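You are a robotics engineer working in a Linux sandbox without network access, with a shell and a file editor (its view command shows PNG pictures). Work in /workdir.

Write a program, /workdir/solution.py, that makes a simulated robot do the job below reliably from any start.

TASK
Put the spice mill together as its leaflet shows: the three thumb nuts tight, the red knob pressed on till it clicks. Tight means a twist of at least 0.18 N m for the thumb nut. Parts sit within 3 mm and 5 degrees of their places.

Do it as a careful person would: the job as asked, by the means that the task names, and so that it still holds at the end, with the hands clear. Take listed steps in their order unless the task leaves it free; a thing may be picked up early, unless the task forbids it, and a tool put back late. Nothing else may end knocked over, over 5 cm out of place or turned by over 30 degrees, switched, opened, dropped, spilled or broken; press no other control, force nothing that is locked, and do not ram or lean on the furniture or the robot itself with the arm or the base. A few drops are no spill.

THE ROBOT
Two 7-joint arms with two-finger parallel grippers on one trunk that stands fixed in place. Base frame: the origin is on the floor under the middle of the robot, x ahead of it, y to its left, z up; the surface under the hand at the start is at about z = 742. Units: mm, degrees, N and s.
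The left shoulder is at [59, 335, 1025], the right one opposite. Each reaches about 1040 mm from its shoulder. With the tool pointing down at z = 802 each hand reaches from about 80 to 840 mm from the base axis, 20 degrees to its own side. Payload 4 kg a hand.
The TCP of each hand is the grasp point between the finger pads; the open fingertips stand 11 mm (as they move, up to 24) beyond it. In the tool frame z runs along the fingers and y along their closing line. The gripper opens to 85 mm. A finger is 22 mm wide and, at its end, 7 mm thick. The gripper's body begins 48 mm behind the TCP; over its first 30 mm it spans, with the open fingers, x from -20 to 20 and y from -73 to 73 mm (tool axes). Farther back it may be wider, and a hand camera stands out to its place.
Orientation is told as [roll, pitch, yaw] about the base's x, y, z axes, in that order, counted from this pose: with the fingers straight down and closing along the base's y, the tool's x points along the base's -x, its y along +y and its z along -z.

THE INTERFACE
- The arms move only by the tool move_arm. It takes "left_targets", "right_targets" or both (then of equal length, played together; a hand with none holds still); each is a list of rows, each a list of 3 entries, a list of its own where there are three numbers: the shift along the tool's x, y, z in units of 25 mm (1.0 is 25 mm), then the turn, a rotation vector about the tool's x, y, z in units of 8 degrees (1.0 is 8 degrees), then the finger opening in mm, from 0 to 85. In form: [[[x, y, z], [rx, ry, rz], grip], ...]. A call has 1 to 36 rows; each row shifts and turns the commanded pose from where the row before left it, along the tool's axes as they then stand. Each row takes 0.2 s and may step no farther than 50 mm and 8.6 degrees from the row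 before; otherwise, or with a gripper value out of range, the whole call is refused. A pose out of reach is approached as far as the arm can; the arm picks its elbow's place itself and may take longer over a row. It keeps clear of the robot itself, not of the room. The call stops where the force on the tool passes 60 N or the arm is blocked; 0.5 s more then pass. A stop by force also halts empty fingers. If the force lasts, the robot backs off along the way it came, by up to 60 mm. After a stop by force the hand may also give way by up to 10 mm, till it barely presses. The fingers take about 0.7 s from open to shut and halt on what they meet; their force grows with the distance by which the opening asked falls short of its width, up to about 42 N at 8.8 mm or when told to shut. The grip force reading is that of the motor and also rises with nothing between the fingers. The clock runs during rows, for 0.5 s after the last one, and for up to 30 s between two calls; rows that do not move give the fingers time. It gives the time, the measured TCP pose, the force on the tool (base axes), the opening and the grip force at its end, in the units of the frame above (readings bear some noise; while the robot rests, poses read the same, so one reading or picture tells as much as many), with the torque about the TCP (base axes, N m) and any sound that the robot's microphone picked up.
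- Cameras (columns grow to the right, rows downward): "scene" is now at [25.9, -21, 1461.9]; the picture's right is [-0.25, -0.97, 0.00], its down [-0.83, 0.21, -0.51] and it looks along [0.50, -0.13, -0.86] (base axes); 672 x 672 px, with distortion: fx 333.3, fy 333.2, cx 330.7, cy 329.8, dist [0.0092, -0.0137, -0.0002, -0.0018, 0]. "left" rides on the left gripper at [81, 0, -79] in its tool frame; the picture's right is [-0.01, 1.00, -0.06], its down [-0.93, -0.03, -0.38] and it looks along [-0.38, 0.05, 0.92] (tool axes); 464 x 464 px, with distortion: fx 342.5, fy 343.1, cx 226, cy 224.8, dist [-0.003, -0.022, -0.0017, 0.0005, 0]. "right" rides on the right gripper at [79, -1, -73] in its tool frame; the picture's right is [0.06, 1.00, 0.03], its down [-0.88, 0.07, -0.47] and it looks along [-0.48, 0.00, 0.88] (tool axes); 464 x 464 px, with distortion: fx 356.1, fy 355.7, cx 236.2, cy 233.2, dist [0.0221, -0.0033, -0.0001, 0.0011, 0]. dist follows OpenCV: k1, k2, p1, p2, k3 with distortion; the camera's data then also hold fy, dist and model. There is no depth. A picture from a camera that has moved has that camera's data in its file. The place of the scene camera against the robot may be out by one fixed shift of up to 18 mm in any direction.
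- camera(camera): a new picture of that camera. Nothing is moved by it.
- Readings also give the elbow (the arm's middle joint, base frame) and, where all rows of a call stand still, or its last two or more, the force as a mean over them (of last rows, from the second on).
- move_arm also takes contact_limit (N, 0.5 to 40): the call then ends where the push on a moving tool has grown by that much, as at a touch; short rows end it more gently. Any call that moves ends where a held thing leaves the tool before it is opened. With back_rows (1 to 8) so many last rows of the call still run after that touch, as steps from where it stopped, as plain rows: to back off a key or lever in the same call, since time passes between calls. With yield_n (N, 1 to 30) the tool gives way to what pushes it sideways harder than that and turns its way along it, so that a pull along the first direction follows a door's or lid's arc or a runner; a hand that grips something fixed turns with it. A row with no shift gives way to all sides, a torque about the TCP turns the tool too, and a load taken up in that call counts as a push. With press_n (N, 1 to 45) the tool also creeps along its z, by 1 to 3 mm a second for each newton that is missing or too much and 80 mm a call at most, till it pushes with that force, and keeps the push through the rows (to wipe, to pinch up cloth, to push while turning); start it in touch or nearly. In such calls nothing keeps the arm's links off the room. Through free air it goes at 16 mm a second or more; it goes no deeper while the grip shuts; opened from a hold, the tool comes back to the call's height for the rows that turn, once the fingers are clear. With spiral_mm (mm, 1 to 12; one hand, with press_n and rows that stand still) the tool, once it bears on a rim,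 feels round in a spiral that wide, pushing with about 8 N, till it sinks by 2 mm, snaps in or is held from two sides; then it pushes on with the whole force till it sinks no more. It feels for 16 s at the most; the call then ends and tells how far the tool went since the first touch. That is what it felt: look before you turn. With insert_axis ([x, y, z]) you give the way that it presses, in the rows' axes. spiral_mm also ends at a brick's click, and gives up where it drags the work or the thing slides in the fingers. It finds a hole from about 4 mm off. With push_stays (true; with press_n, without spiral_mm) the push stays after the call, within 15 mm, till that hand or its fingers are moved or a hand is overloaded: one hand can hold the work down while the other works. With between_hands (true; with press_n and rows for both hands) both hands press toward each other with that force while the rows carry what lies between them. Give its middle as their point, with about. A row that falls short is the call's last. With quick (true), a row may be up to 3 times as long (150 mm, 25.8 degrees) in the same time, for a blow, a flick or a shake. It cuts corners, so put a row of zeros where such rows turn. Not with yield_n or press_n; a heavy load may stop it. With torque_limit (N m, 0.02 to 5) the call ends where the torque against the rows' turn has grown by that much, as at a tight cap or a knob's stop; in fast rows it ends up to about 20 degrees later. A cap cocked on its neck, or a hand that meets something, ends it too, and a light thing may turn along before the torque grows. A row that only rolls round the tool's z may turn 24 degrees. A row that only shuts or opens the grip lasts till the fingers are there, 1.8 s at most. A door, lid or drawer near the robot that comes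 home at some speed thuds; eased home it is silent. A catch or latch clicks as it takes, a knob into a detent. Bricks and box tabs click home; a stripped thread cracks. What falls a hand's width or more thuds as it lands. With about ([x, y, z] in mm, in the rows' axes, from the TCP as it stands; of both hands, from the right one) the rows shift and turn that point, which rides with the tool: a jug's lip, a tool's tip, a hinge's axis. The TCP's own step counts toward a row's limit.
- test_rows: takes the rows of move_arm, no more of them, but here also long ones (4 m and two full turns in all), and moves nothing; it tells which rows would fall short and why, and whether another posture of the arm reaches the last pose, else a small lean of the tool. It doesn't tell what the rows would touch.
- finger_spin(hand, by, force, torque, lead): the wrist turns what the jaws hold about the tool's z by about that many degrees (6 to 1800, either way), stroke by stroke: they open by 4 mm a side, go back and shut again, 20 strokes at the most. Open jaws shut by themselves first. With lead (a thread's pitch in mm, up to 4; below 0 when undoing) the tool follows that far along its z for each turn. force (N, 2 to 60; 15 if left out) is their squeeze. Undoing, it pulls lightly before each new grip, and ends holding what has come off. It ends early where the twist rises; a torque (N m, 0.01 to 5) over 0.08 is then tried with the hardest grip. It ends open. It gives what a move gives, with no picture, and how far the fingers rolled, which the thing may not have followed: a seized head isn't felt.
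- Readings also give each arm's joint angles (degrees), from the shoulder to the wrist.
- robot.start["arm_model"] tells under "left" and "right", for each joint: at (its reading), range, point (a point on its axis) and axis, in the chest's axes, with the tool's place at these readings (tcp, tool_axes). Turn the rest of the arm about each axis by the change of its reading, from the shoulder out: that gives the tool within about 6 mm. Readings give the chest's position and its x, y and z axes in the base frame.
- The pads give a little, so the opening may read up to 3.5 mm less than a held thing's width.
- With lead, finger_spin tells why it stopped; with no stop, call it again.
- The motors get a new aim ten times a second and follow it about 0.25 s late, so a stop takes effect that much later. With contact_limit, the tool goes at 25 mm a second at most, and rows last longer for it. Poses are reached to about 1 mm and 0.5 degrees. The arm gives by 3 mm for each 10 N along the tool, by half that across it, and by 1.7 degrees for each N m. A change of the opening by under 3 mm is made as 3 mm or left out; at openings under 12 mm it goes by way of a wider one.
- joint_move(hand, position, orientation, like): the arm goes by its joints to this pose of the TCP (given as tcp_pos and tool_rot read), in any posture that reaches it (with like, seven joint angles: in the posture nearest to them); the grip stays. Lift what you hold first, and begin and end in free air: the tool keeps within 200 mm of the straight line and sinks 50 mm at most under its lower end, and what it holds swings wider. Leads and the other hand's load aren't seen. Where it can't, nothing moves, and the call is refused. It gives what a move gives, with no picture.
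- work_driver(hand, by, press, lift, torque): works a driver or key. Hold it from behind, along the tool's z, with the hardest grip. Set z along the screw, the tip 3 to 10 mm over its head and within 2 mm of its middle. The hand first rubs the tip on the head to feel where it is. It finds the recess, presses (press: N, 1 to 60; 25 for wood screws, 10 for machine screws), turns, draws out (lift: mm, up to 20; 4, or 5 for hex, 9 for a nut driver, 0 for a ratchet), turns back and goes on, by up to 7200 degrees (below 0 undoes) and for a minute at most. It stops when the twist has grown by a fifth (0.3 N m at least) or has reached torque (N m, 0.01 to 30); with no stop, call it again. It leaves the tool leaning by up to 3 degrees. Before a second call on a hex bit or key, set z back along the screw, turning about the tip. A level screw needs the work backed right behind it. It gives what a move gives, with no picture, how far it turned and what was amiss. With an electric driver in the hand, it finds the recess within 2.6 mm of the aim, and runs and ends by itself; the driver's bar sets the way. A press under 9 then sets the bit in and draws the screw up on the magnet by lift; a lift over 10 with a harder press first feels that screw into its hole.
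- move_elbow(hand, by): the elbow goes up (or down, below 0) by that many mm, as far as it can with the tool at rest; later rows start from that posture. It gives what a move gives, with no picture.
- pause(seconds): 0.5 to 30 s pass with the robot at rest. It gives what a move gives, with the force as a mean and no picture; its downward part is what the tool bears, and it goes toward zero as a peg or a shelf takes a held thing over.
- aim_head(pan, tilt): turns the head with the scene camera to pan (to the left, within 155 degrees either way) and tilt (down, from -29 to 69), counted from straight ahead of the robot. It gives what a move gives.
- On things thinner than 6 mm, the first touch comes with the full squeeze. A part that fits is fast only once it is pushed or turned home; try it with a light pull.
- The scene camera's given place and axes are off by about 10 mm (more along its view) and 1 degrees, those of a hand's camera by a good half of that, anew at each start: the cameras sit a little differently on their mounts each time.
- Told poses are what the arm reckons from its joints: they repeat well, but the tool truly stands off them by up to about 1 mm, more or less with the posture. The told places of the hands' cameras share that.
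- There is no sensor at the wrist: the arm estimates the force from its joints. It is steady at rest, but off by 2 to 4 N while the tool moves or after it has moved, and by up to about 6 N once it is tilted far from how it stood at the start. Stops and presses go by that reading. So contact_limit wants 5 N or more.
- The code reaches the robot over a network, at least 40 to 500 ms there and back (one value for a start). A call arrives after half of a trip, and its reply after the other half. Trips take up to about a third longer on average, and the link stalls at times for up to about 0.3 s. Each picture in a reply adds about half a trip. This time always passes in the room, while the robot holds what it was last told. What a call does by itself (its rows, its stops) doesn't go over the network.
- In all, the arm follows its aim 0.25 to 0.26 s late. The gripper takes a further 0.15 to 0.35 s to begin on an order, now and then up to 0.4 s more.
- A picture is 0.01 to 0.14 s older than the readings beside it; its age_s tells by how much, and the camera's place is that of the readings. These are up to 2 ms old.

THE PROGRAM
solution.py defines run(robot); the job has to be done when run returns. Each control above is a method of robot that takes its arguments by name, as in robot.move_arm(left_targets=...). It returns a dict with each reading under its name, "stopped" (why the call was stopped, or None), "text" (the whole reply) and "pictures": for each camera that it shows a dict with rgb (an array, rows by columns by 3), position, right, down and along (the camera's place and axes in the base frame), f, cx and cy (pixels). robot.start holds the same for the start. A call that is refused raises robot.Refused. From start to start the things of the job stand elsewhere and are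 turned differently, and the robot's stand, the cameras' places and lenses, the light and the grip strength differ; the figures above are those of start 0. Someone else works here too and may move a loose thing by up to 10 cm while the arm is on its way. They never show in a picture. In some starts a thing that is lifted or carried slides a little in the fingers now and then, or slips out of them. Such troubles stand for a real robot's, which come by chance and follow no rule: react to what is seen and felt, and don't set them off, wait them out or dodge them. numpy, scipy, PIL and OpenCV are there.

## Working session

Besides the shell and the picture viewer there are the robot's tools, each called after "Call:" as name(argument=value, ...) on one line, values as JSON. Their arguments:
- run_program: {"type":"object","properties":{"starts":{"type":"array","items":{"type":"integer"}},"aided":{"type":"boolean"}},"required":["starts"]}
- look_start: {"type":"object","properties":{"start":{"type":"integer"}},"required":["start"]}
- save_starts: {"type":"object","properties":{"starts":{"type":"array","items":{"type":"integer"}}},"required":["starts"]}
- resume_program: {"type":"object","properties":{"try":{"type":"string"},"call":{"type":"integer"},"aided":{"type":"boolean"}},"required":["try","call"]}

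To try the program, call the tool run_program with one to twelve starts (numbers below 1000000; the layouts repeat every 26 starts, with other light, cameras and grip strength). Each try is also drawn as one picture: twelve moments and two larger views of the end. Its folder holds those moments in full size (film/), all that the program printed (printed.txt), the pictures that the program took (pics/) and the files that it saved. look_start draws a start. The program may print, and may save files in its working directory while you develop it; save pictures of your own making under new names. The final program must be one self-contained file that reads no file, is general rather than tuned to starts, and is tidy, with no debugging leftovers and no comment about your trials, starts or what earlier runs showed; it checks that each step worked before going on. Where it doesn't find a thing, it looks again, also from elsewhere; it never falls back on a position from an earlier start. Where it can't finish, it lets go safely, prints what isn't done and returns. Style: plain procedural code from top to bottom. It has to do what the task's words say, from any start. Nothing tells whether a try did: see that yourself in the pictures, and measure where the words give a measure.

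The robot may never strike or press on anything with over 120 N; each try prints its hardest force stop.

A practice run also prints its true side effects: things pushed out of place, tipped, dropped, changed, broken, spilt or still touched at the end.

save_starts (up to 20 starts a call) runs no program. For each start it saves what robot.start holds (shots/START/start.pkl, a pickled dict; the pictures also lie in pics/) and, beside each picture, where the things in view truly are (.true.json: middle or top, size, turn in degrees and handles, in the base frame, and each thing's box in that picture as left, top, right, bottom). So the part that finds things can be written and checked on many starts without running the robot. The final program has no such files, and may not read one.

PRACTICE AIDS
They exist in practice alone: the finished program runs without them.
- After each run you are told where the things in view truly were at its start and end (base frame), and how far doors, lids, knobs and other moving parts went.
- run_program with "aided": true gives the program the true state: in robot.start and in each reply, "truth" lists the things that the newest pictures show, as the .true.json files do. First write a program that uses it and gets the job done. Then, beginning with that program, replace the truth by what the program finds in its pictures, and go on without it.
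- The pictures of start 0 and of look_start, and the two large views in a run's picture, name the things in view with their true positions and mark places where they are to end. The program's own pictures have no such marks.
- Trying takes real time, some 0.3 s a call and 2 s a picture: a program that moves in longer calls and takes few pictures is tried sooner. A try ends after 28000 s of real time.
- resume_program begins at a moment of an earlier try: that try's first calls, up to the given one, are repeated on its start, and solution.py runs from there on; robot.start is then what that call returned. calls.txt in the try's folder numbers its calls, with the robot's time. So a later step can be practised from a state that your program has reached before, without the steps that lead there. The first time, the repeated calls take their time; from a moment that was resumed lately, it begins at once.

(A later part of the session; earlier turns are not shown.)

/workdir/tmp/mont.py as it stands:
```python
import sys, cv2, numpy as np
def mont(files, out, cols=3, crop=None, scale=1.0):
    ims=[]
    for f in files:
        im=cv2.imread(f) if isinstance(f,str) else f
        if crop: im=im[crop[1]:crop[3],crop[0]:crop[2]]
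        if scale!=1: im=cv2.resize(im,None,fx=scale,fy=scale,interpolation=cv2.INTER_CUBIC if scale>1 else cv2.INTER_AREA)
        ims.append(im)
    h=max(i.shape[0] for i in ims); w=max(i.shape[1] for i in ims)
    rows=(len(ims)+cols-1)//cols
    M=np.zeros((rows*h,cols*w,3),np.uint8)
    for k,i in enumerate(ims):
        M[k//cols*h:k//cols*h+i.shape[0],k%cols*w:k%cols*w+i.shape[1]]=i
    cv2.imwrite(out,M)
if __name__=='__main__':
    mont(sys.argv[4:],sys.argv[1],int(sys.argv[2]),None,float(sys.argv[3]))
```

View /workdir/tmp/m1.png

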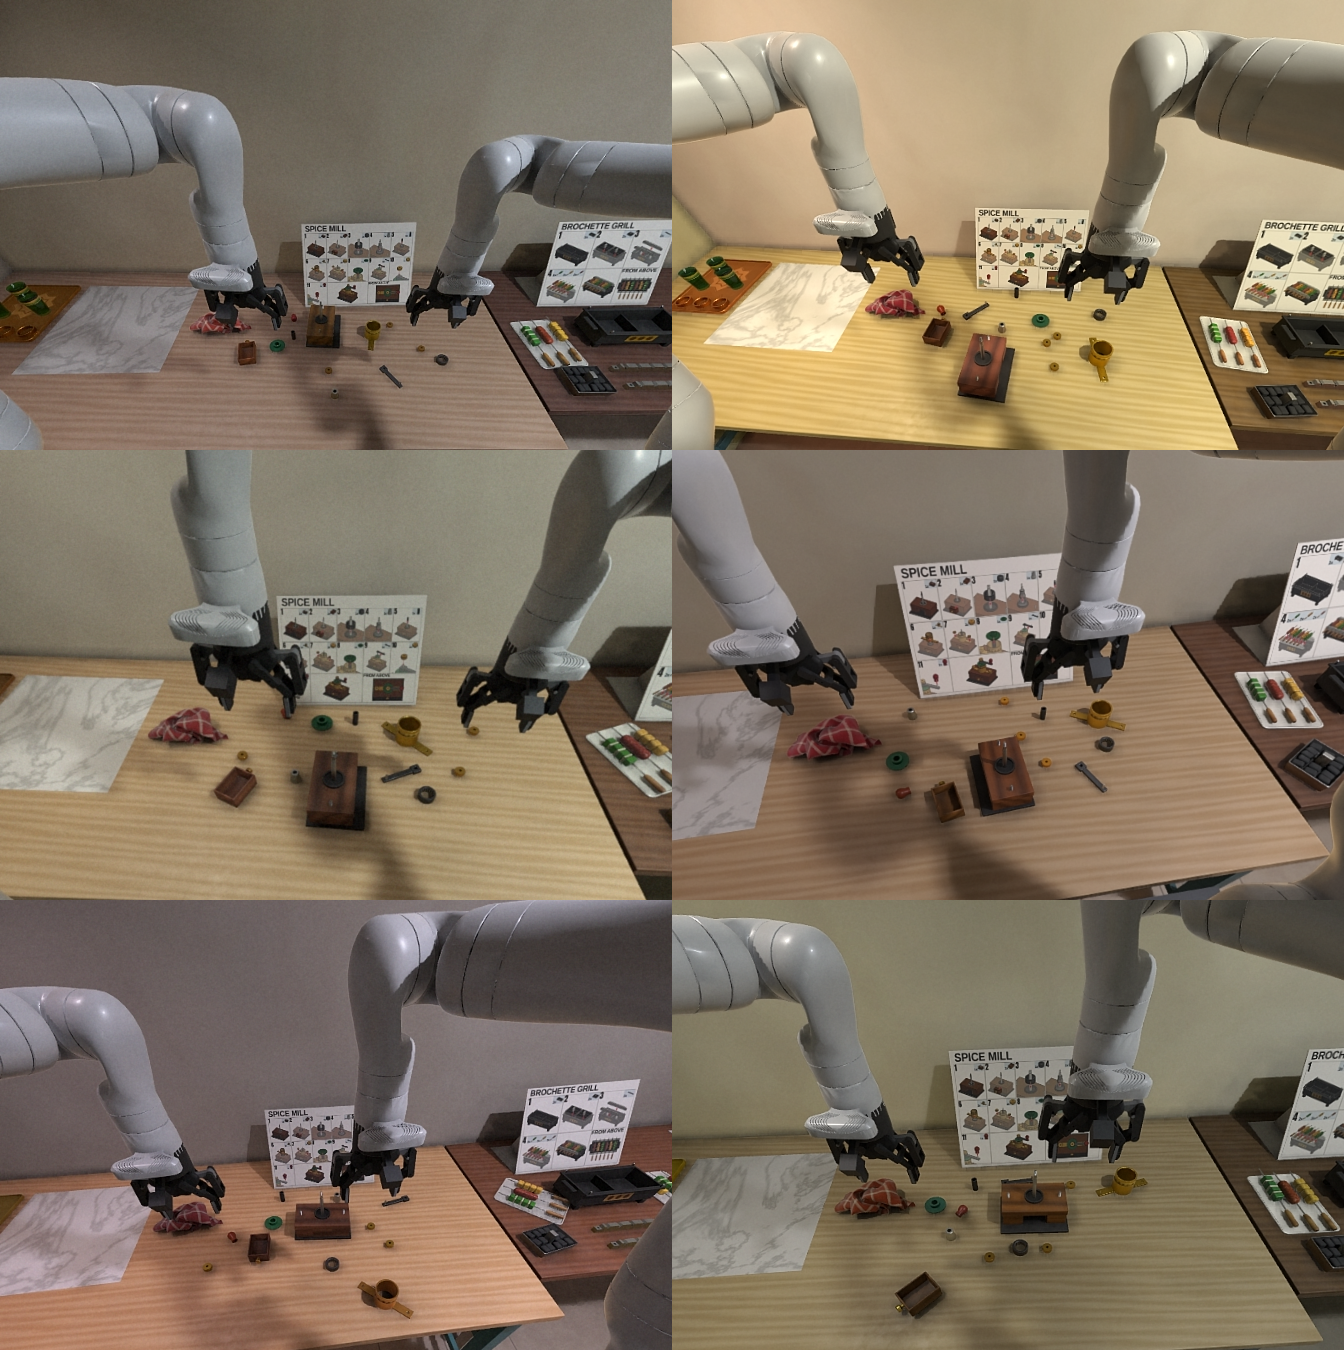

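View /workdir/tmp/m2.png

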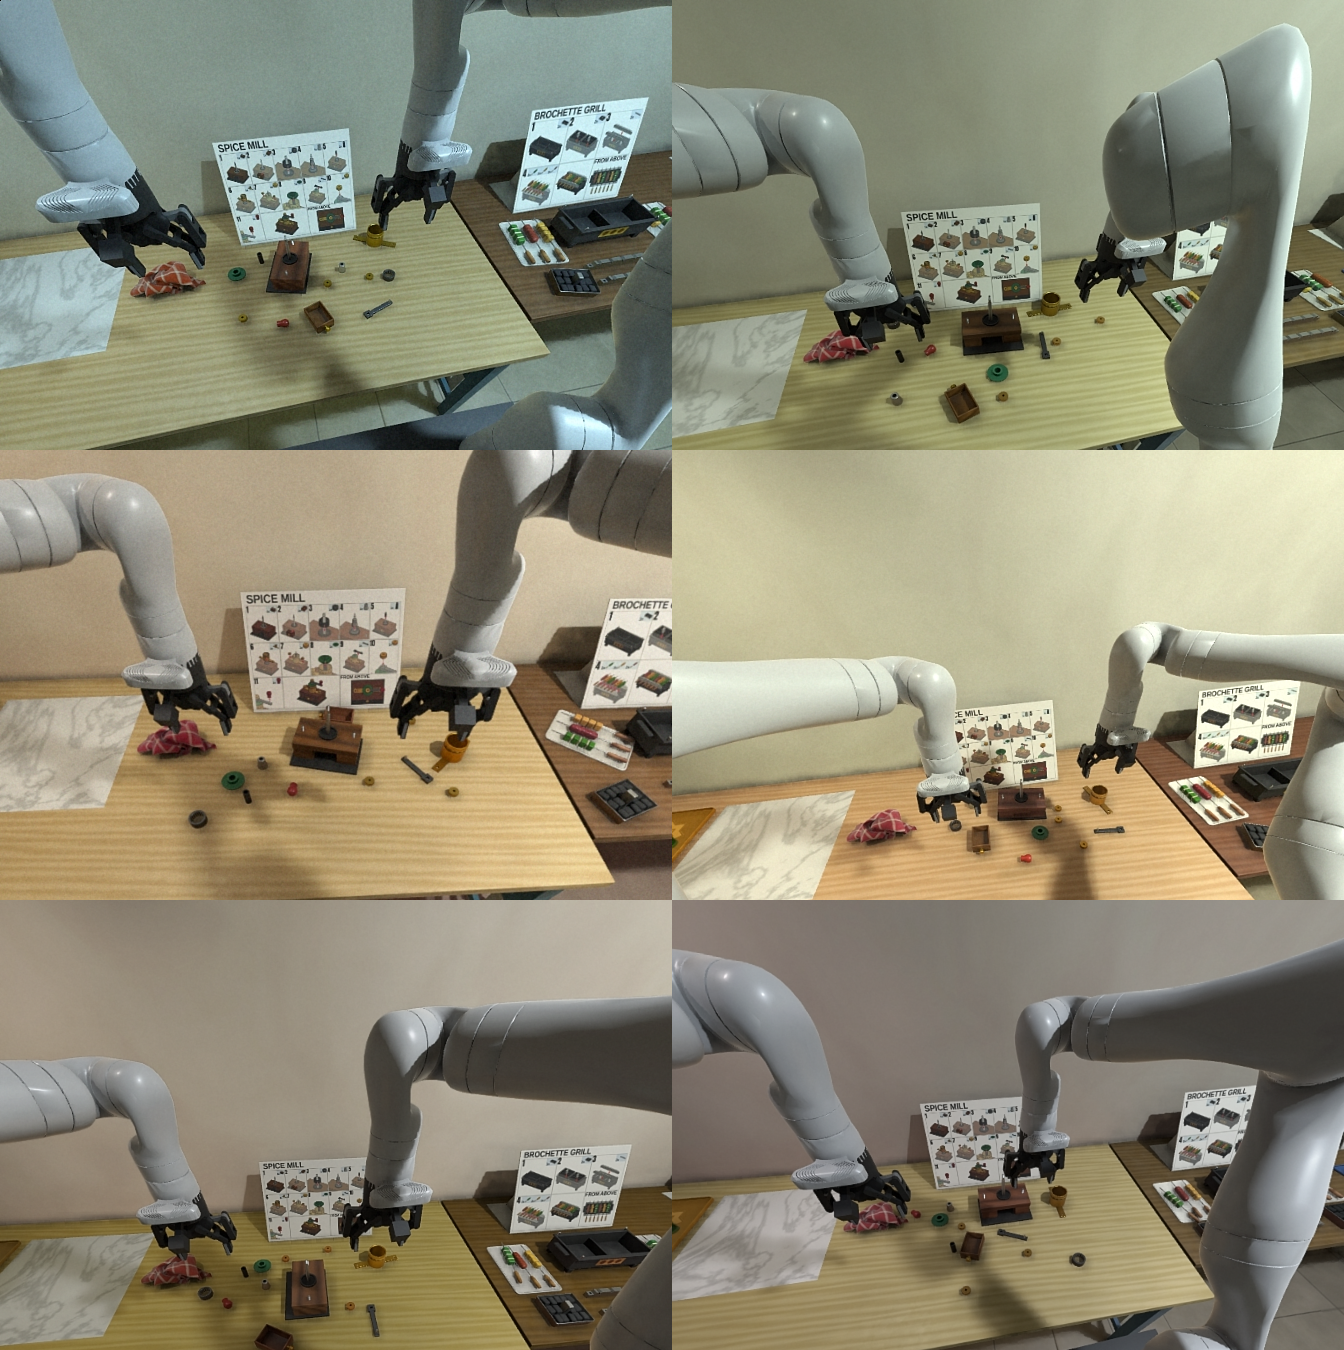

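```bash
cd /workdir; cat > tmp/base.py <<'E'
import pickle
import numpy as np
import cv2
from scipy.spatial.transform import Rotation as Rot

DOWN = np.diag([-1.0, 1.0, -1.0])
S = {}

def rot(roll=0, pitch=0, yaw=0):
    return Rot.from_euler('xyz', [roll, pitch, yaw], degrees=True).as_matrix() @ DOWN

def note(r):
    S['last'] = r
    return r

def pose(hand):
    r = S['last']
    return np.array(r[hand + '_tcp_pos'], float), rot(*r[hand + '_tool_rot'])

def rows_between(p0, R0, p1, R1, grip, step=40.0, turn=8.0):
    rv = Rot.from_matrix(R0.T @ R1).as_rotvec()
    n = int(max(1, np.ceil(np.linalg.norm(p1 - p0) / step), np.ceil(np.degrees(np.linalg.norm(rv)) / turn)))
    rows = []
    for i in range(n):
        R = R0 @ Rot.from_rotvec(rv * i / n).as_matrix()
        rows.append([(R.T @ (p1 - p0) / n / 25).tolist(), (np.degrees(rv) / n / 8).tolist(), float(grip)])
    return rows

def move(robot, hand, p, R=None, grip=None, step=40.0, still=0, **kw):
    p0, R0 = pose(hand)
    if grip is None:
        grip = S.get(hand + 'grip', 85)
    S[hand + 'grip'] = grip
    rows = rows_between(p0, R0, np.array(p, float), R0 if R is None else R, grip, step)
    rows += [[[0, 0, 0], [0, 0, 0], grip]] * still
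    for i in range(0, len(rows), 36):
        r = note(robot.move_arm(**{hand + '_targets': rows[i:i + 36]}, **kw))
        if r['stopped']:
            print('stopped', r['stopped'])
            break
    return r

def snap(robot, cam, name):
    r = robot.camera(camera=cam)
    pic = r['pictures'][cam]
    pickle.dump({'pic': pic, 'truth': r.get('truth'), 'state': {k: v for k, v in S['last'].items() if k not in ('pictures', 'truth')}}, open(name + '.pkl', 'wb'))
    cv2.imwrite(name + '.png', pic['rgb'][:, :, ::-1])
    return r
E
cat tmp/base.py > solution.py; cat >> solution.py <<'E'

def run(robot):
    note(robot.start)
    print(robot.start.keys())
    T = robot.start['truth']
    print(T)
    r = move(robot, 'left', [450, 350, 1060])
    print(r['text'], r.keys(), r['pictures'].keys())
    R = rot(0, -40, 0)
    k = 0
    r = move(robot, 'right', [640, -20, 1080], R)
    r = snap(robot, 'right', 'leaf_all')
    print(r['text'], r.keys())
    for z, x in ((1100, 850), (1010, 810)):
        for y in (-130, -20, 90):
            move(robot, 'right', [x - 20, y, z], R)
            print(pose('right')[0])
            snap(robot, 'right', 'leaf%d' % k)
            k += 1
    move(robot, 'right', [600, -100, 1050], rot())
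    for t in T:
        if 'size' not in t or t['centre'][1] > 20:
            continue
        c = np.array(t['centre'])
        for j, (yaw, h) in enumerate(((0, 40), (70, 40))):
            top = t['foot_top_z'][1]
            if t['name'] == 'brass hopper':
                top = 880
            R = rot(0, 0, yaw)
            p = np.array([c[0], c[1], top + h]) - R[:, 0] * 15
            move(robot, 'right', [p[0], p[1], 950], R)
            move(robot, 'right', p, R)
            snap(robot, 'right', '%s_%d_%d' % (t['name'].replace(' ', '_'), k, j))
            move(robot, 'right', [p[0], p[1], 950], R)
        k += 1
    move(robot, 'right', [430, -300, 1050], rot())
    for t in T:
        if 'size' not in t or t['centre'][1] <= 20:
            continue
        c = np.array(t['centre'])
        for j, (yaw, h) in enumerate(((0, 40), (-70, 40))):
            top = t['foot_top_z'][1]
            R = rot(0, 0, yaw)
            p = np.array([c[0], c[1], top + h]) - R[:, 0] * 15
            move(robot, 'left', [p[0], p[1], 950], R)
            move(robot, 'left', p, R)
            snap(robot, 'left', '%s_%d_%d' % (t['name'].replace(' ', '_'), k, j))
            move(robot, 'left', [p[0], p[1], 950], R)
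        k += 1
E
```

```text
(no output)
```

Call:
run_program(starts=[0], aided=true)

```text
start 0: the program ran to its end; ended at 149 s after 113 calls; force stops 0; side effects: none; picture: runs/003_start0/film.png
truly, at the start (base frame, mm): spice mill body middle [662.0, -45.0, 816.0], turned -82.0 degrees; mill drawer middle [559.0, 178.0, 758.0], turned -6.0 degrees; grinding ring middle [470.0, -278.0, 751.0], turned -78.0 degrees; grinding cone middle [726.0, 165.0, 756.0], turned 158.0 degrees; brass hopper middle [776.0, 0.0, 768.0], turned 109.0 degrees; spindle sleeve middle [636.0, 95.0, 761.0], turned 107.0 degrees; hopper cover middle [461.0, -14.0, 751.0], turned -44.0 degrees; crank middle [586.0, -216.0, 753.0], turned -121.0 degrees; thumb nut middle [604.0, -301.0, 749.0], turned 150.0 degrees; thumb nut middle [500.0, -156.0, 749.0], turned -10.0 degrees; thumb nut middle [573.0, -377.0, 749.0], turned -157.0 degrees; crank knob middle [720.0, 119.0, 754.0], turned -111.0 degrees; red napkin middle [702.0, 405.0, 767.0], its own corners [[750.0, 496.0, 743.0], [680.0, 435.0, 742.0], [686.0, 292.0, 742.0], [756.0, 444.0, 742.0]], 17% lying open
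truly, at the end (base frame, mm): spice mill body middle [662.0, -45.0, 816.0], turned -82.0 degrees; mill drawer middle [559.0, 178.0, 758.0], turned -6.0 degrees; grinding ring middle [470.0, -278.0, 751.0], turned -78.0 degrees; grinding cone middle [726.0, 165.0, 756.0], turned 158.0 degrees; brass hopper middle [776.0, 0.0, 768.0], turned 109.0 degrees; spindle sleeve middle [636.0, 95.0, 761.0], turned 107.0 degrees; hopper cover middle [461.0, -14.0, 751.0], turned -44.0 degrees; crank middle [586.0, -216.0, 753.0], turned -121.0 degrees; thumb nut middle [604.0, -301.0, 749.0], turned 150.0 degrees; thumb nut middle [500.0, -156.0, 749.0], turned -10.0 degrees; thumb nut middle [573.0, -377.0, 749.0], turned -157.0 degrees; crank knob middle [720.0, 119.0, 754.0], turned -111.0 degrees; spice mill leaflet middle [926.0, -34.0, 879.0], turned -91.0 degrees; red napkin middle [702.0, 405.0, 767.0], its own corners [[750.0, 496.0, 743.0], [680.0, 435.0, 742.0], [686.0, 292.0, 742.0], [756.0, 444.0, 742.0]], 17% lying open
ze': [57.0, 57.0, 18.0], 'yaw': -44.0, 'tilt': 0, 'foot_top_z': [742.0, 760.0]}, {'name': 'crank', 'centre': [586.0, -216.0, 753.0], 'size': [98.0, 21.0, 21.0], 'yaw': -121.0, 'tilt': 0, 'foot_top_z': [742.0, 763.0]}, {'name': 'thumb nut', 'centre': [604.0, -301.0, 749.0], 'size': [25.0, 25.0, 14.0], 'yaw': 150.0, 'tilt': 0, 'foot_top_z': [742.0, 755.0]}, {'name': 'thumb nut', 'centre': [500.0, -156.0, 749.0], 'size': [25.0, 25.0, 14.0], 'yaw': -10.0, 'tilt': 0, 'foot_top_z': [742.0, 755.0]}, {'name': 'thumb nut', 'centre': [573.0, -377.0, 749.0], 'size': [25.0, 25.0, 14.0], 'yaw': -157.0, 'tilt': 0, 'foot_top_z': [742.0, 755.0]}, {'name': 'crank knob', 'centre': [720.0, 119.0, 754.0], 'size': [25.0, 25.0, 32.0], 'yaw': -111.0, 'tilt': 81, 'foot_top_z':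 [739.0, 769.0]}, {'name': 'red napkin', 'centre': [702.0, 405.0, 767.0], 'corners': [[679.0, 504.0, 748.0], [686.0, 292.0, 742.0], [748.0, 355.0, 787.0], [750.0, 496.0, 743.0]], 'top_z': 805.0, 'own_corners': [[750.0, 496.0, 743.0], [680.0, 435.0, 742.0], [686.0, 292.0, 742.0], [756.0, 444.0, 742.0]], 'lies_open': 0.17}]
time: 1.5
left_tcp_pos: [449.2, 350.4, 1059.7]
left_tool_rot: [-0.1, -0.1, 0.0]
left_force: [-1.1, 1.4, 0.6]
left_torque: [-0.23, -0.2, -0.14]
left_opening: 85.1
left_grip_force: 0.1
left_joint angles: [-35.8, 15.6, -42.6, 90.2, 10.7, 78.3, 172.1]
left_elbow: [144.0, 400.3, 1431.0]
right_tcp_pos: [429.7, -165.2, 1066.8]
right_tool_rot: [0.0, 0.0, 0.0]
right_force: [0.3, 0.7, 0.5]
right_torque: [-0.12, 0.08, -0.04]
right_opening: 85.1
right_grip_force: 0.0
right_joint angles: [-5.5, 17.2, -39.8, 86.5, 11.1, 80.3, 145.0]
right_elbow: [179.0, -348.0, 1427.9]
left joints allow a turn about the tool's z of: [50.0, -360.0]
chest position: [0.1, -0.0, 1024.8]
chest axes: [[1.0, 0.0001, 0.0], [-0.0001, 1.0, 0.0], [0.0, 0.0, 1.0]]
head pan, tilt: [-14.4, 59.2] dict_keys(['stopped', 'text', 'time', 'left_tcp_pos', 'left_tool_rot', 'left_force', 'left_torque', 'left_opening', 'left_grip_force', 'left_joint angles', 'left_elbow', 'right_tcp_pos', 'right_tool_rot', 'right_force', 'right_torque', 'right_opening', 'right_grip_force', 'right_joint angles', 'right_elbow', "left joints allow a turn about the tool's z of", 'chest position', 'chest axes', 'head pan, tilt', 'truth', 'pictures']) dict_keys([])
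taken dict_keys(['stopped', 'text', 'taken', 'truth', 'pictures'])
[ 829.4 -129.1 1101.8]
[ 830.2  -22.  1100. ]
[ 828.5   16.9 1099.1]
[ 790.2 -128.6 1008.6]
[ 790.7  -22.3 1010.5]
[ 789.    90.4 1009.7]
```

```bash
cd /workdir; ls runs/003_start0 runs/003_start0/*/ | head -120; cd runs/003_start0; python3 -c "
import sys,cv2,glob; sys.path.insert(0,'/workdir/tmp')
from mont import mont
import os
d='.' if os.path.exists('leaf0.png') else os.path.dirname(glob.glob('**/leaf0.png',recursive=True)[0])
mont([cv2.imread(f'{d}/{n}.png')[::-1,::-1] for n in ['leaf2','leaf1','leaf0','leaf5','leaf4','leaf3','leaf_all']],'/workdir/tmp/m1.png',3)
"
```

```text
runs/003_start0:
brass_hopper_8_0.pkl
brass_hopper_8_0.png
brass_hopper_8_1.pkl
brass_hopper_8_1.png
calls.txt
crank_10_0.pkl
crank_10_0.png
crank_10_1.pkl
crank_10_1.png
crank_knob_17_0.pkl
crank_knob_17_0.png
crank_knob_17_1.pkl
crank_knob_17_1.png
film
film.png
grinding_cone_15_0.pkl
grinding_cone_15_0.png
grinding_cone_15_1.pkl
grinding_cone_15_1.png
grinding_ring_7_0.pkl
grinding_ring_7_0.png
grinding_ring_7_1.pkl
grinding_ring_7_1.png
hopper_cover_9_0.pkl
hopper_cover_9_0.png
hopper_cover_9_1.pkl
hopper_cover_9_1.png
leaf0.pkl
leaf0.png
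leaf1.pkl
leaf1.png
leaf2.pkl
leaf2.png
leaf3.pkl
leaf3.png
leaf4.pkl
leaf4.png
leaf5.pkl
leaf5.png
leaf_all.pkl
leaf_all.png
mill_drawer_14_0.pkl
mill_drawer_14_0.png
mill_drawer_14_1.pkl
mill_drawer_14_1.png
pics
printed.txt
solution.py
spice_mill_body_6_0.pkl
spice_mill_body_6_0.png
spice_mill_body_6_1.pkl
spice_mill_body_6_1.png
spindle_sleeve_16_0.pkl
spindle_sleeve_16_0.png
spindle_sleeve_16_1.pkl
spindle_sleeve_16_1.png
thumb_nut_11_0.pkl
thumb_nut_11_0.png
thumb_nut_11_1.pkl
thumb_nut_11_1.png
thumb_nut_12_0.pkl
thumb_nut_12_0.png
thumb_nut_12_1.pkl
thumb_nut_12_1.png
thumb_nut_13_0.pkl
thumb_nut_13_0.png
thumb_nut_13_1.pkl
thumb_nut_13_1.png

runs/003_start0/film/:
00_0s.png
01_14s.png
02_28s.png
03_41s.png
04_53s.png
05_66s.png
06_84s.png
07_95s.png
08_108s.png
09_123s.png
10_138s.png
11_149s.png

runs/003_start0/pics/:
000_left.json
000_left.png
000_right.json
000_right.png
000_scene.json
000_scene.png
003_right.json
003_right.png
006_right.json
006_right.png
008_right.json
008_right.png
010_right.json
010_right.png
013_right.json
013_right.png
015_right.json
015_right.png
017_right.json
017_right.png
022_right.json
022_right.png
027_right.json
027_right.png
032_right.json
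032_right.png
037_right.json
037_right.png
042_right.json
042_right.png
046_right.json
046_right.png
051_right.json
051_right.png
056_right.json
```

View /workdir/tmp/m1.png

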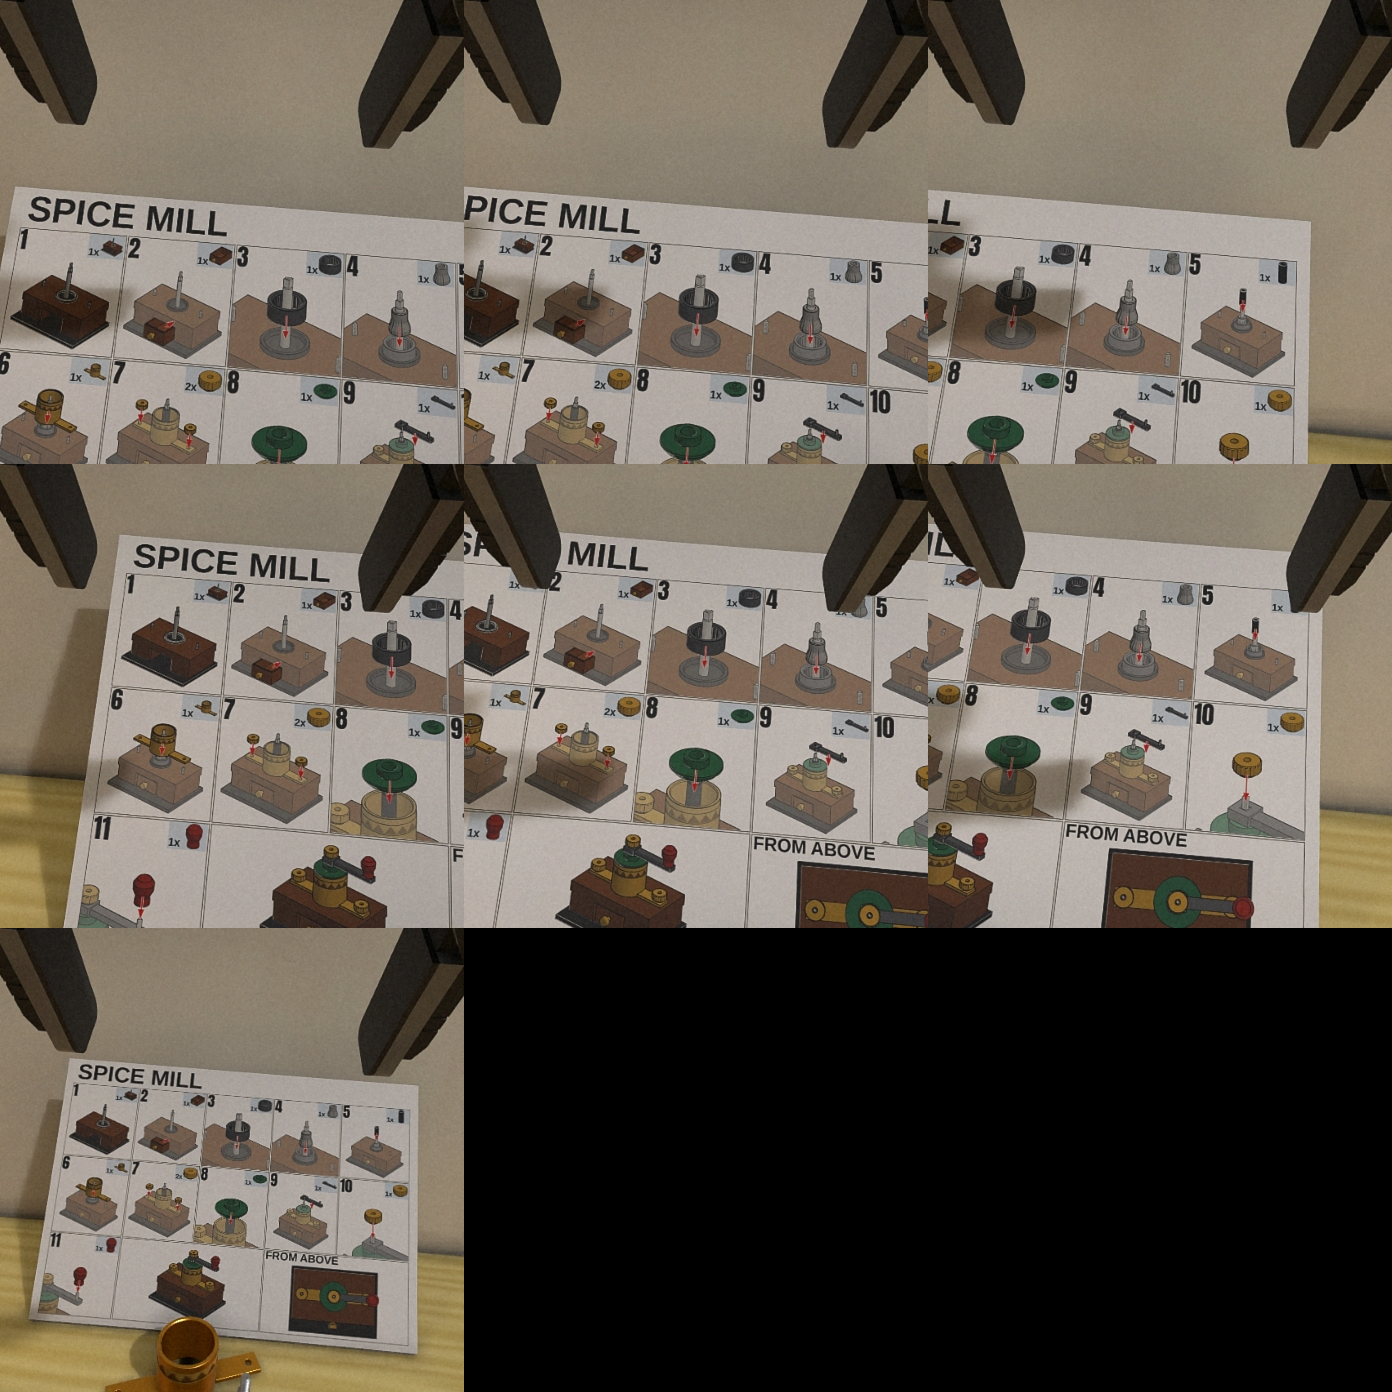

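```bash
cd /workdir/runs/003_start0; python3 -c "
import sys,cv2,glob; sys.path.insert(0,'/workdir/tmp')
from mont import mont
mont(sorted(glob.glob('spice*png'))+sorted(glob.glob('brass*png'))+sorted(glob.glob('mill*png')),'/workdir/tmp/m1.png',2,None,1.4)
mont(sorted(glob.glob('crank*png'))+sorted(glob.glob('grind*png'))+sorted(glob.glob('hopper*png'))+sorted(glob.glob('spind*png'))+sorted(glob.glob('thumb*png'))[:4],'/workdir/tmp/m2.png',4,(110,120,350,400),1.6)
"; head -30 calls.txt
```

```text
1 1.5 s move_arm
2 4.3 s move_arm
3 4.4 s camera
4 7.0 s move_arm
5 7.1 s camera
6 9.1 s move_arm
7 9.2 s camera
8 11.3 s move_arm
9 11.4 s camera
10 14.4 s move_arm
11 14.5 s camera
12 16.5 s move_arm
13 16.6 s camera
14 18.0 s move_arm
15 18.1 s camera
16 20.9 s move_arm
17 23.0 s move_arm
18 24.6 s move_arm
19 24.7 s camera
20 25.5 s move_arm
21 28.2 s move_arm
22 29.1 s move_arm
23 29.2 s camera
24 30.1 s move_arm
25 33.2 s move_arm
26 35.3 s move_arm
27 35.4 s camera
28 37.0 s move_arm
29 39.4 s move_arm
30 40.8 s move_arm
```

View /workdir/tmp/m1.png

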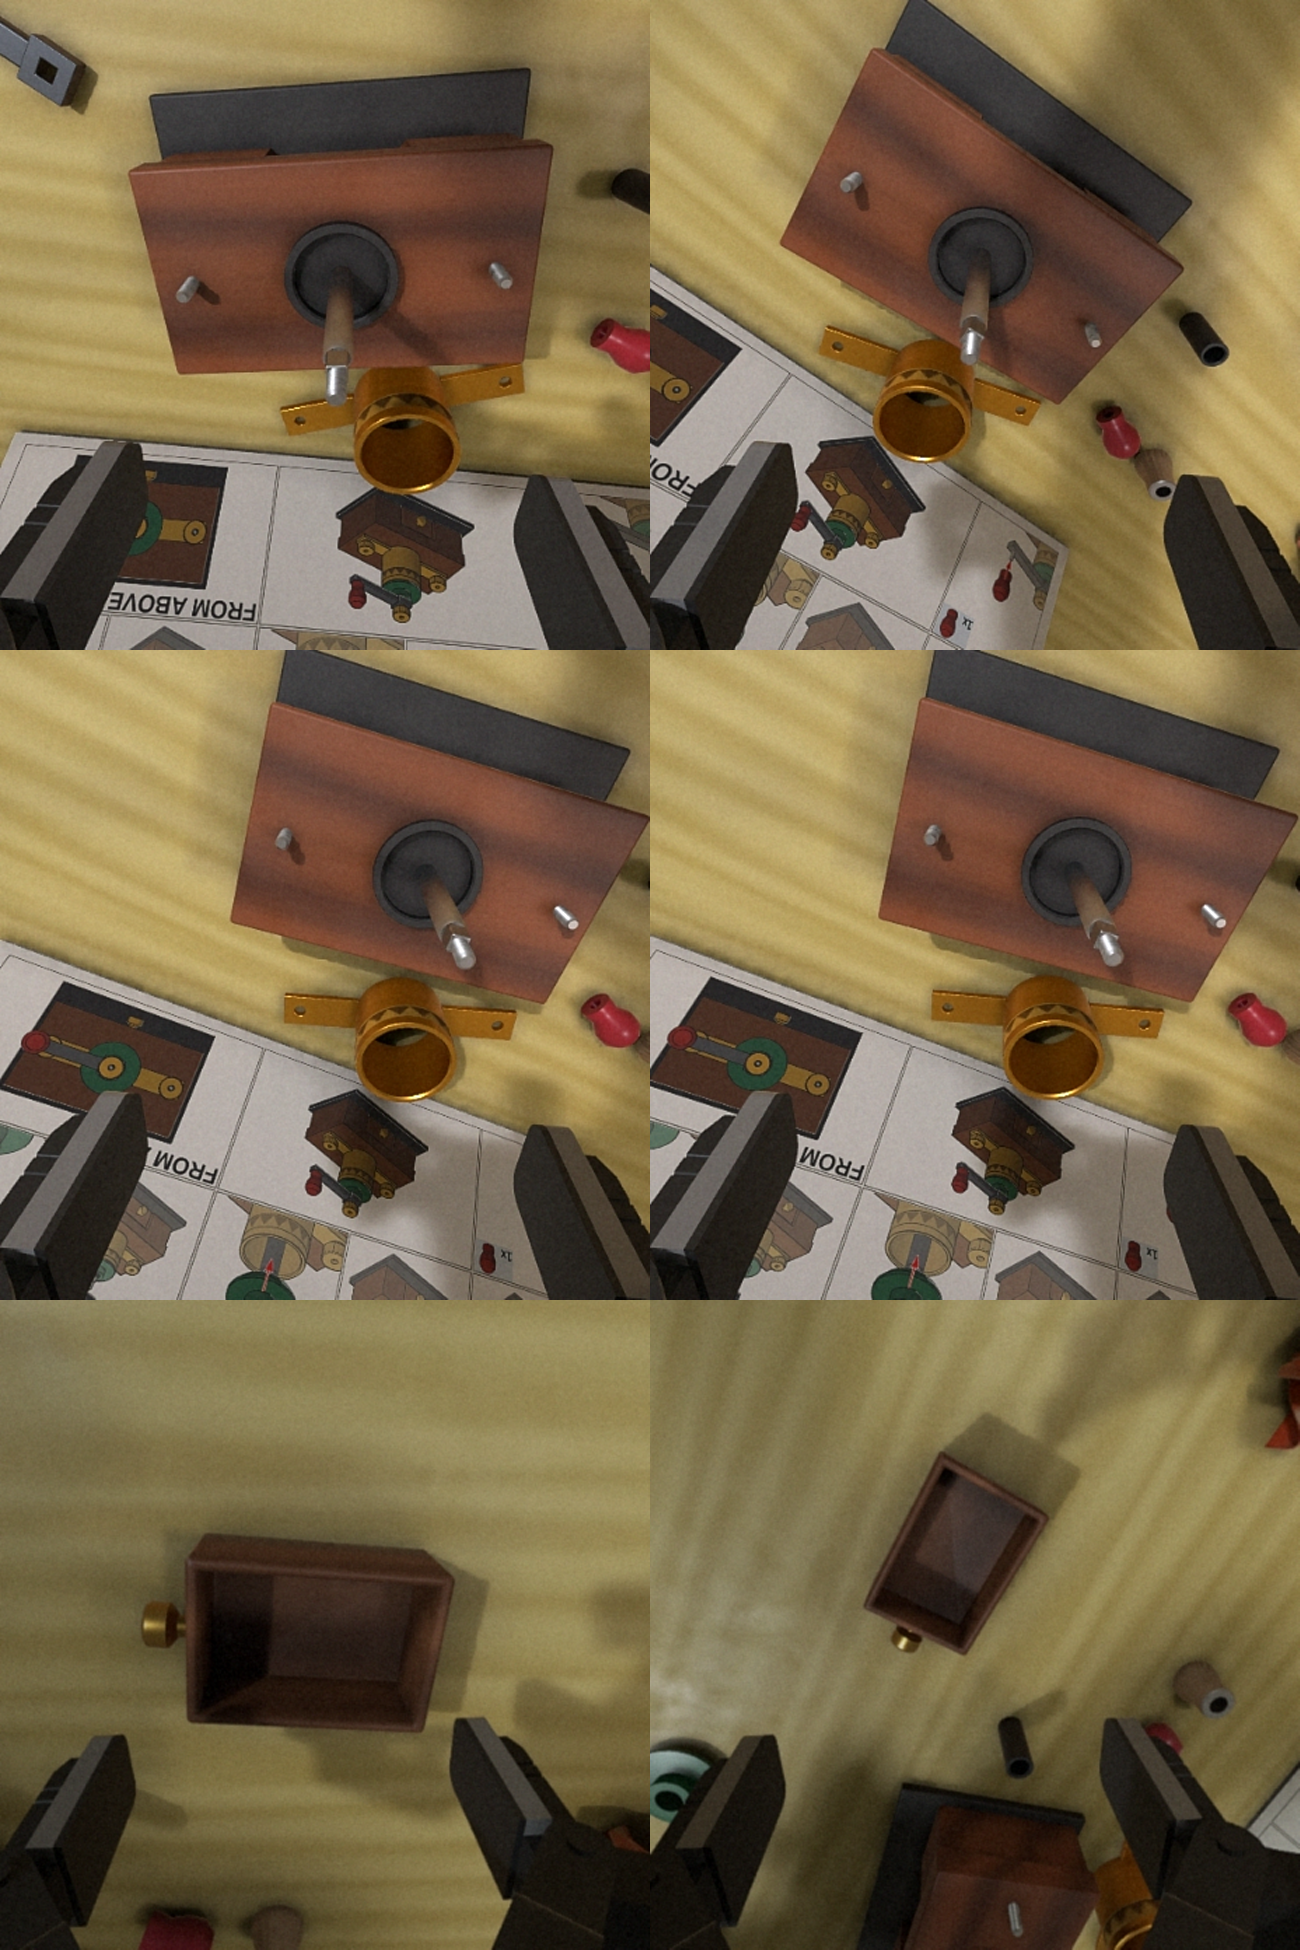

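View /workdir/tmp/m2.png

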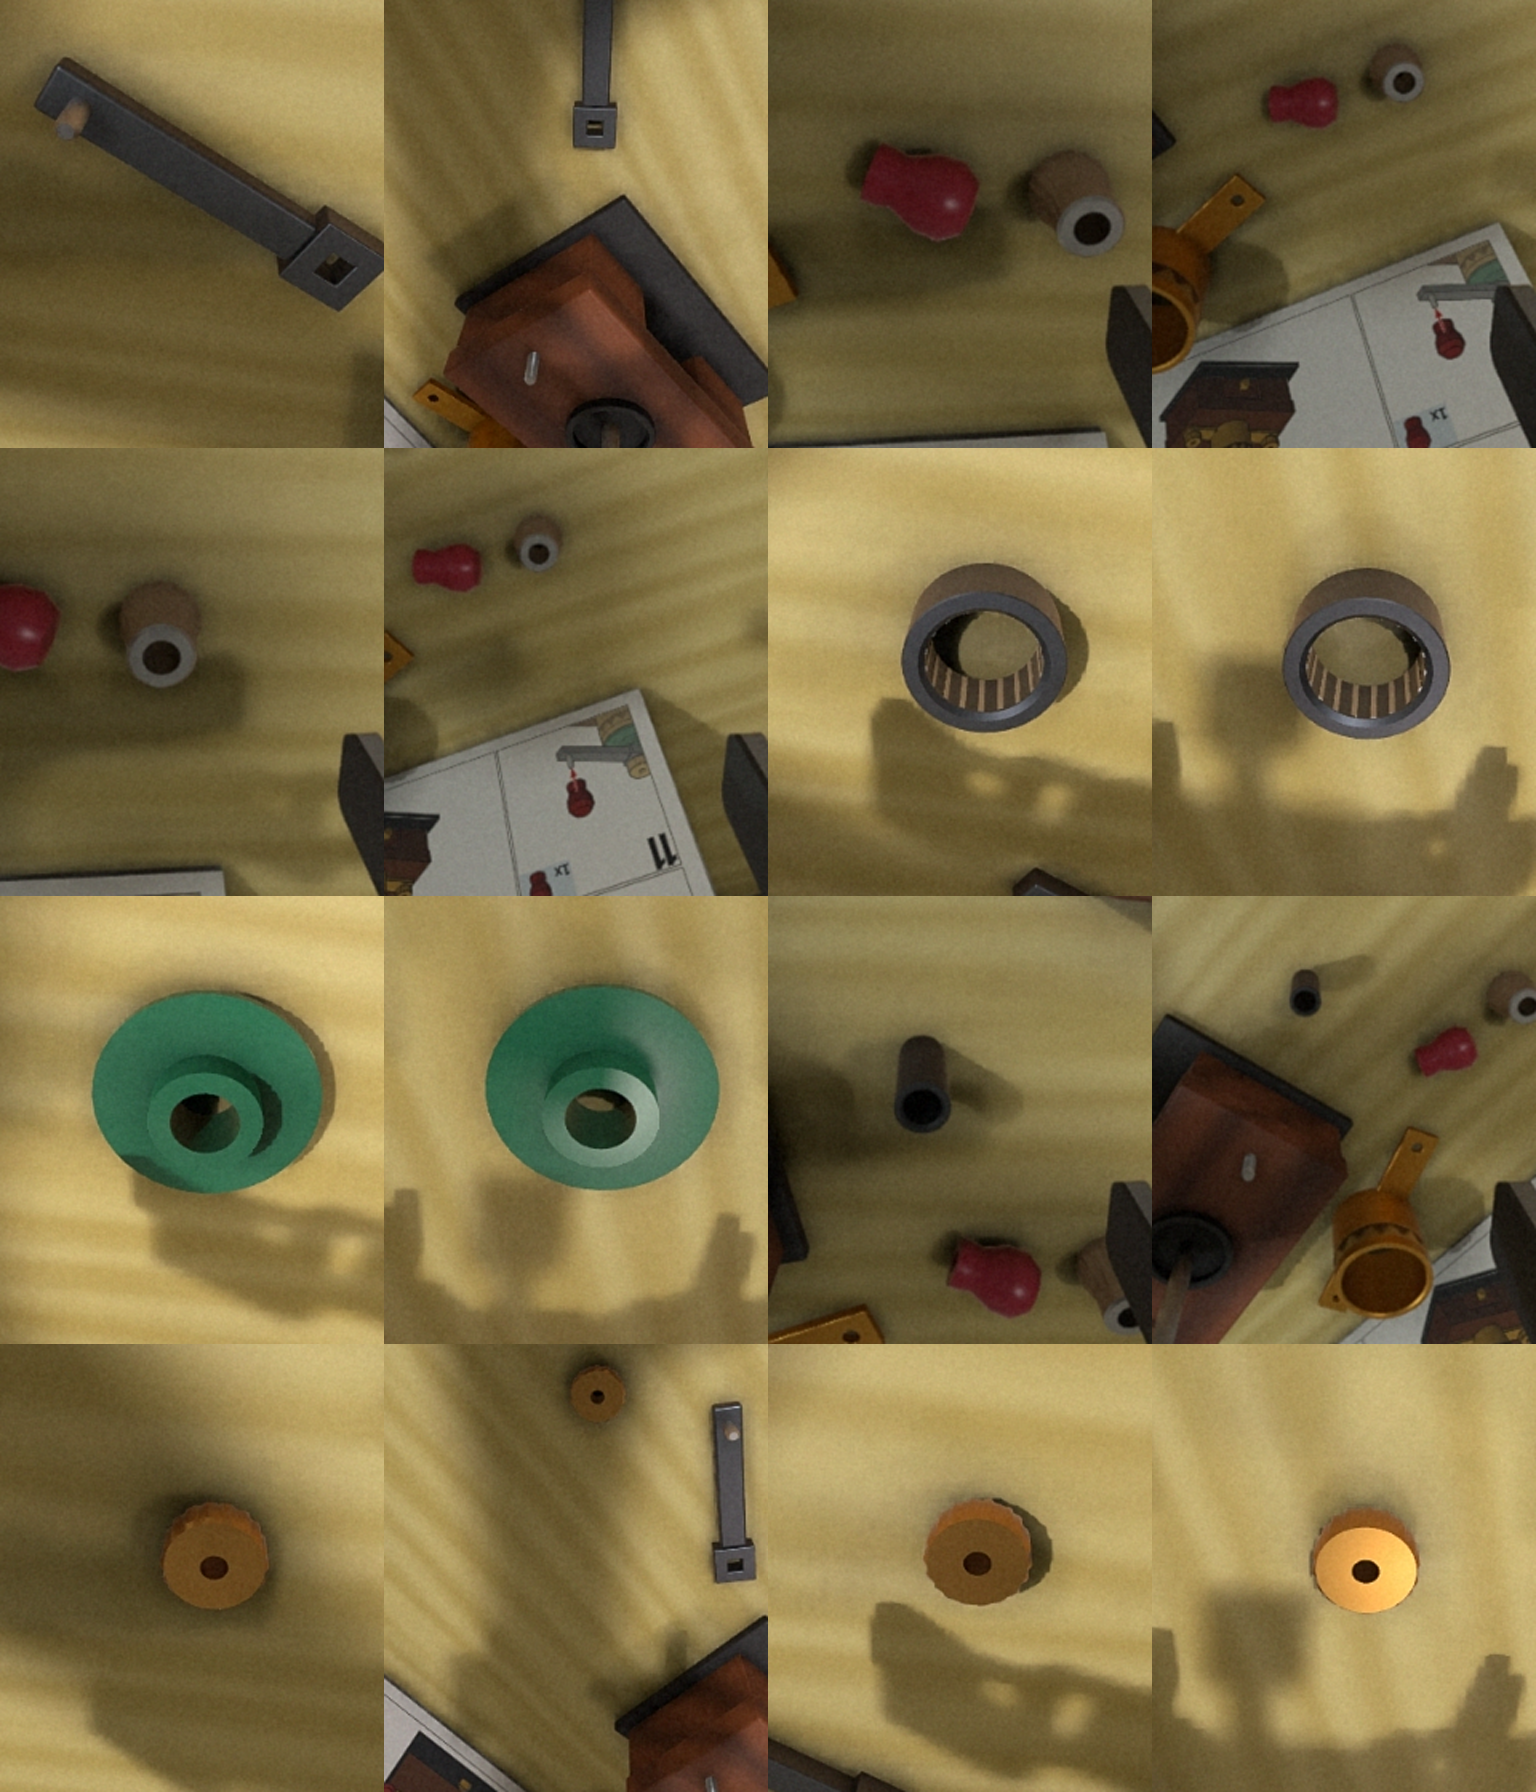

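View /workdir/runs/003_start0/film.png

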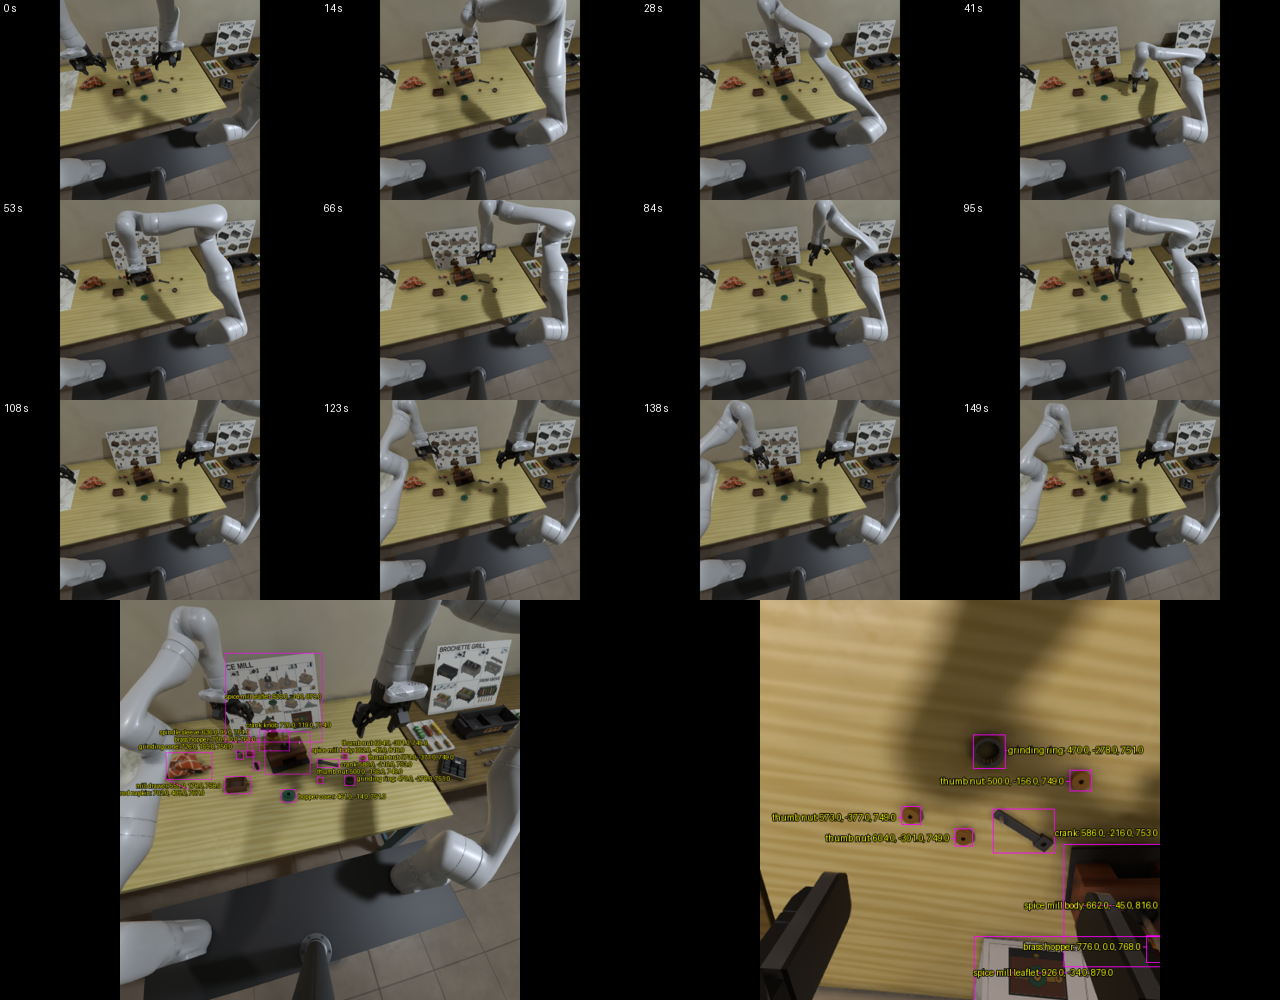

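Call:
save_starts(starts=[26,27,28,29,52,53,54,55,260,261])

```text
shots/26: start.pkl, pics/000_scene.true.json, pics/000_right.true.json, pics/000_left.true.json
shots/27: start.pkl, pics/000_scene.true.json, pics/000_right.true.json, pics/000_left.true.json
shots/28: start.pkl, pics/000_scene.true.json, pics/000_right.true.json, pics/000_left.true.json
shots/29: start.pkl, pics/000_scene.true.json, pics/000_right.true.json, pics/000_left.true.json
shots/52: start.pkl, pics/000_scene.true.json, pics/000_right.true.json, pics/000_left.true.json
shots/53: start.pkl, pics/000_scene.true.json, pics/000_right.true.json, pics/000_left.true.json
shots/54: start.pkl, pics/000_scene.true.json, pics/000_right.true.json, pics/000_left.true.json
shots/55: start.pkl, pics/000_scene.true.json, pics/000_right.true.json, pics/000_left.true.json
shots/260: start.pkl, pics/000_scene.true.json, pics/000_right.true.json, pics/000_left.true.json
shots/261: start.pkl, pics/000_scene.true.json, pics/000_right.true.json, pics/000_left.true.json
```

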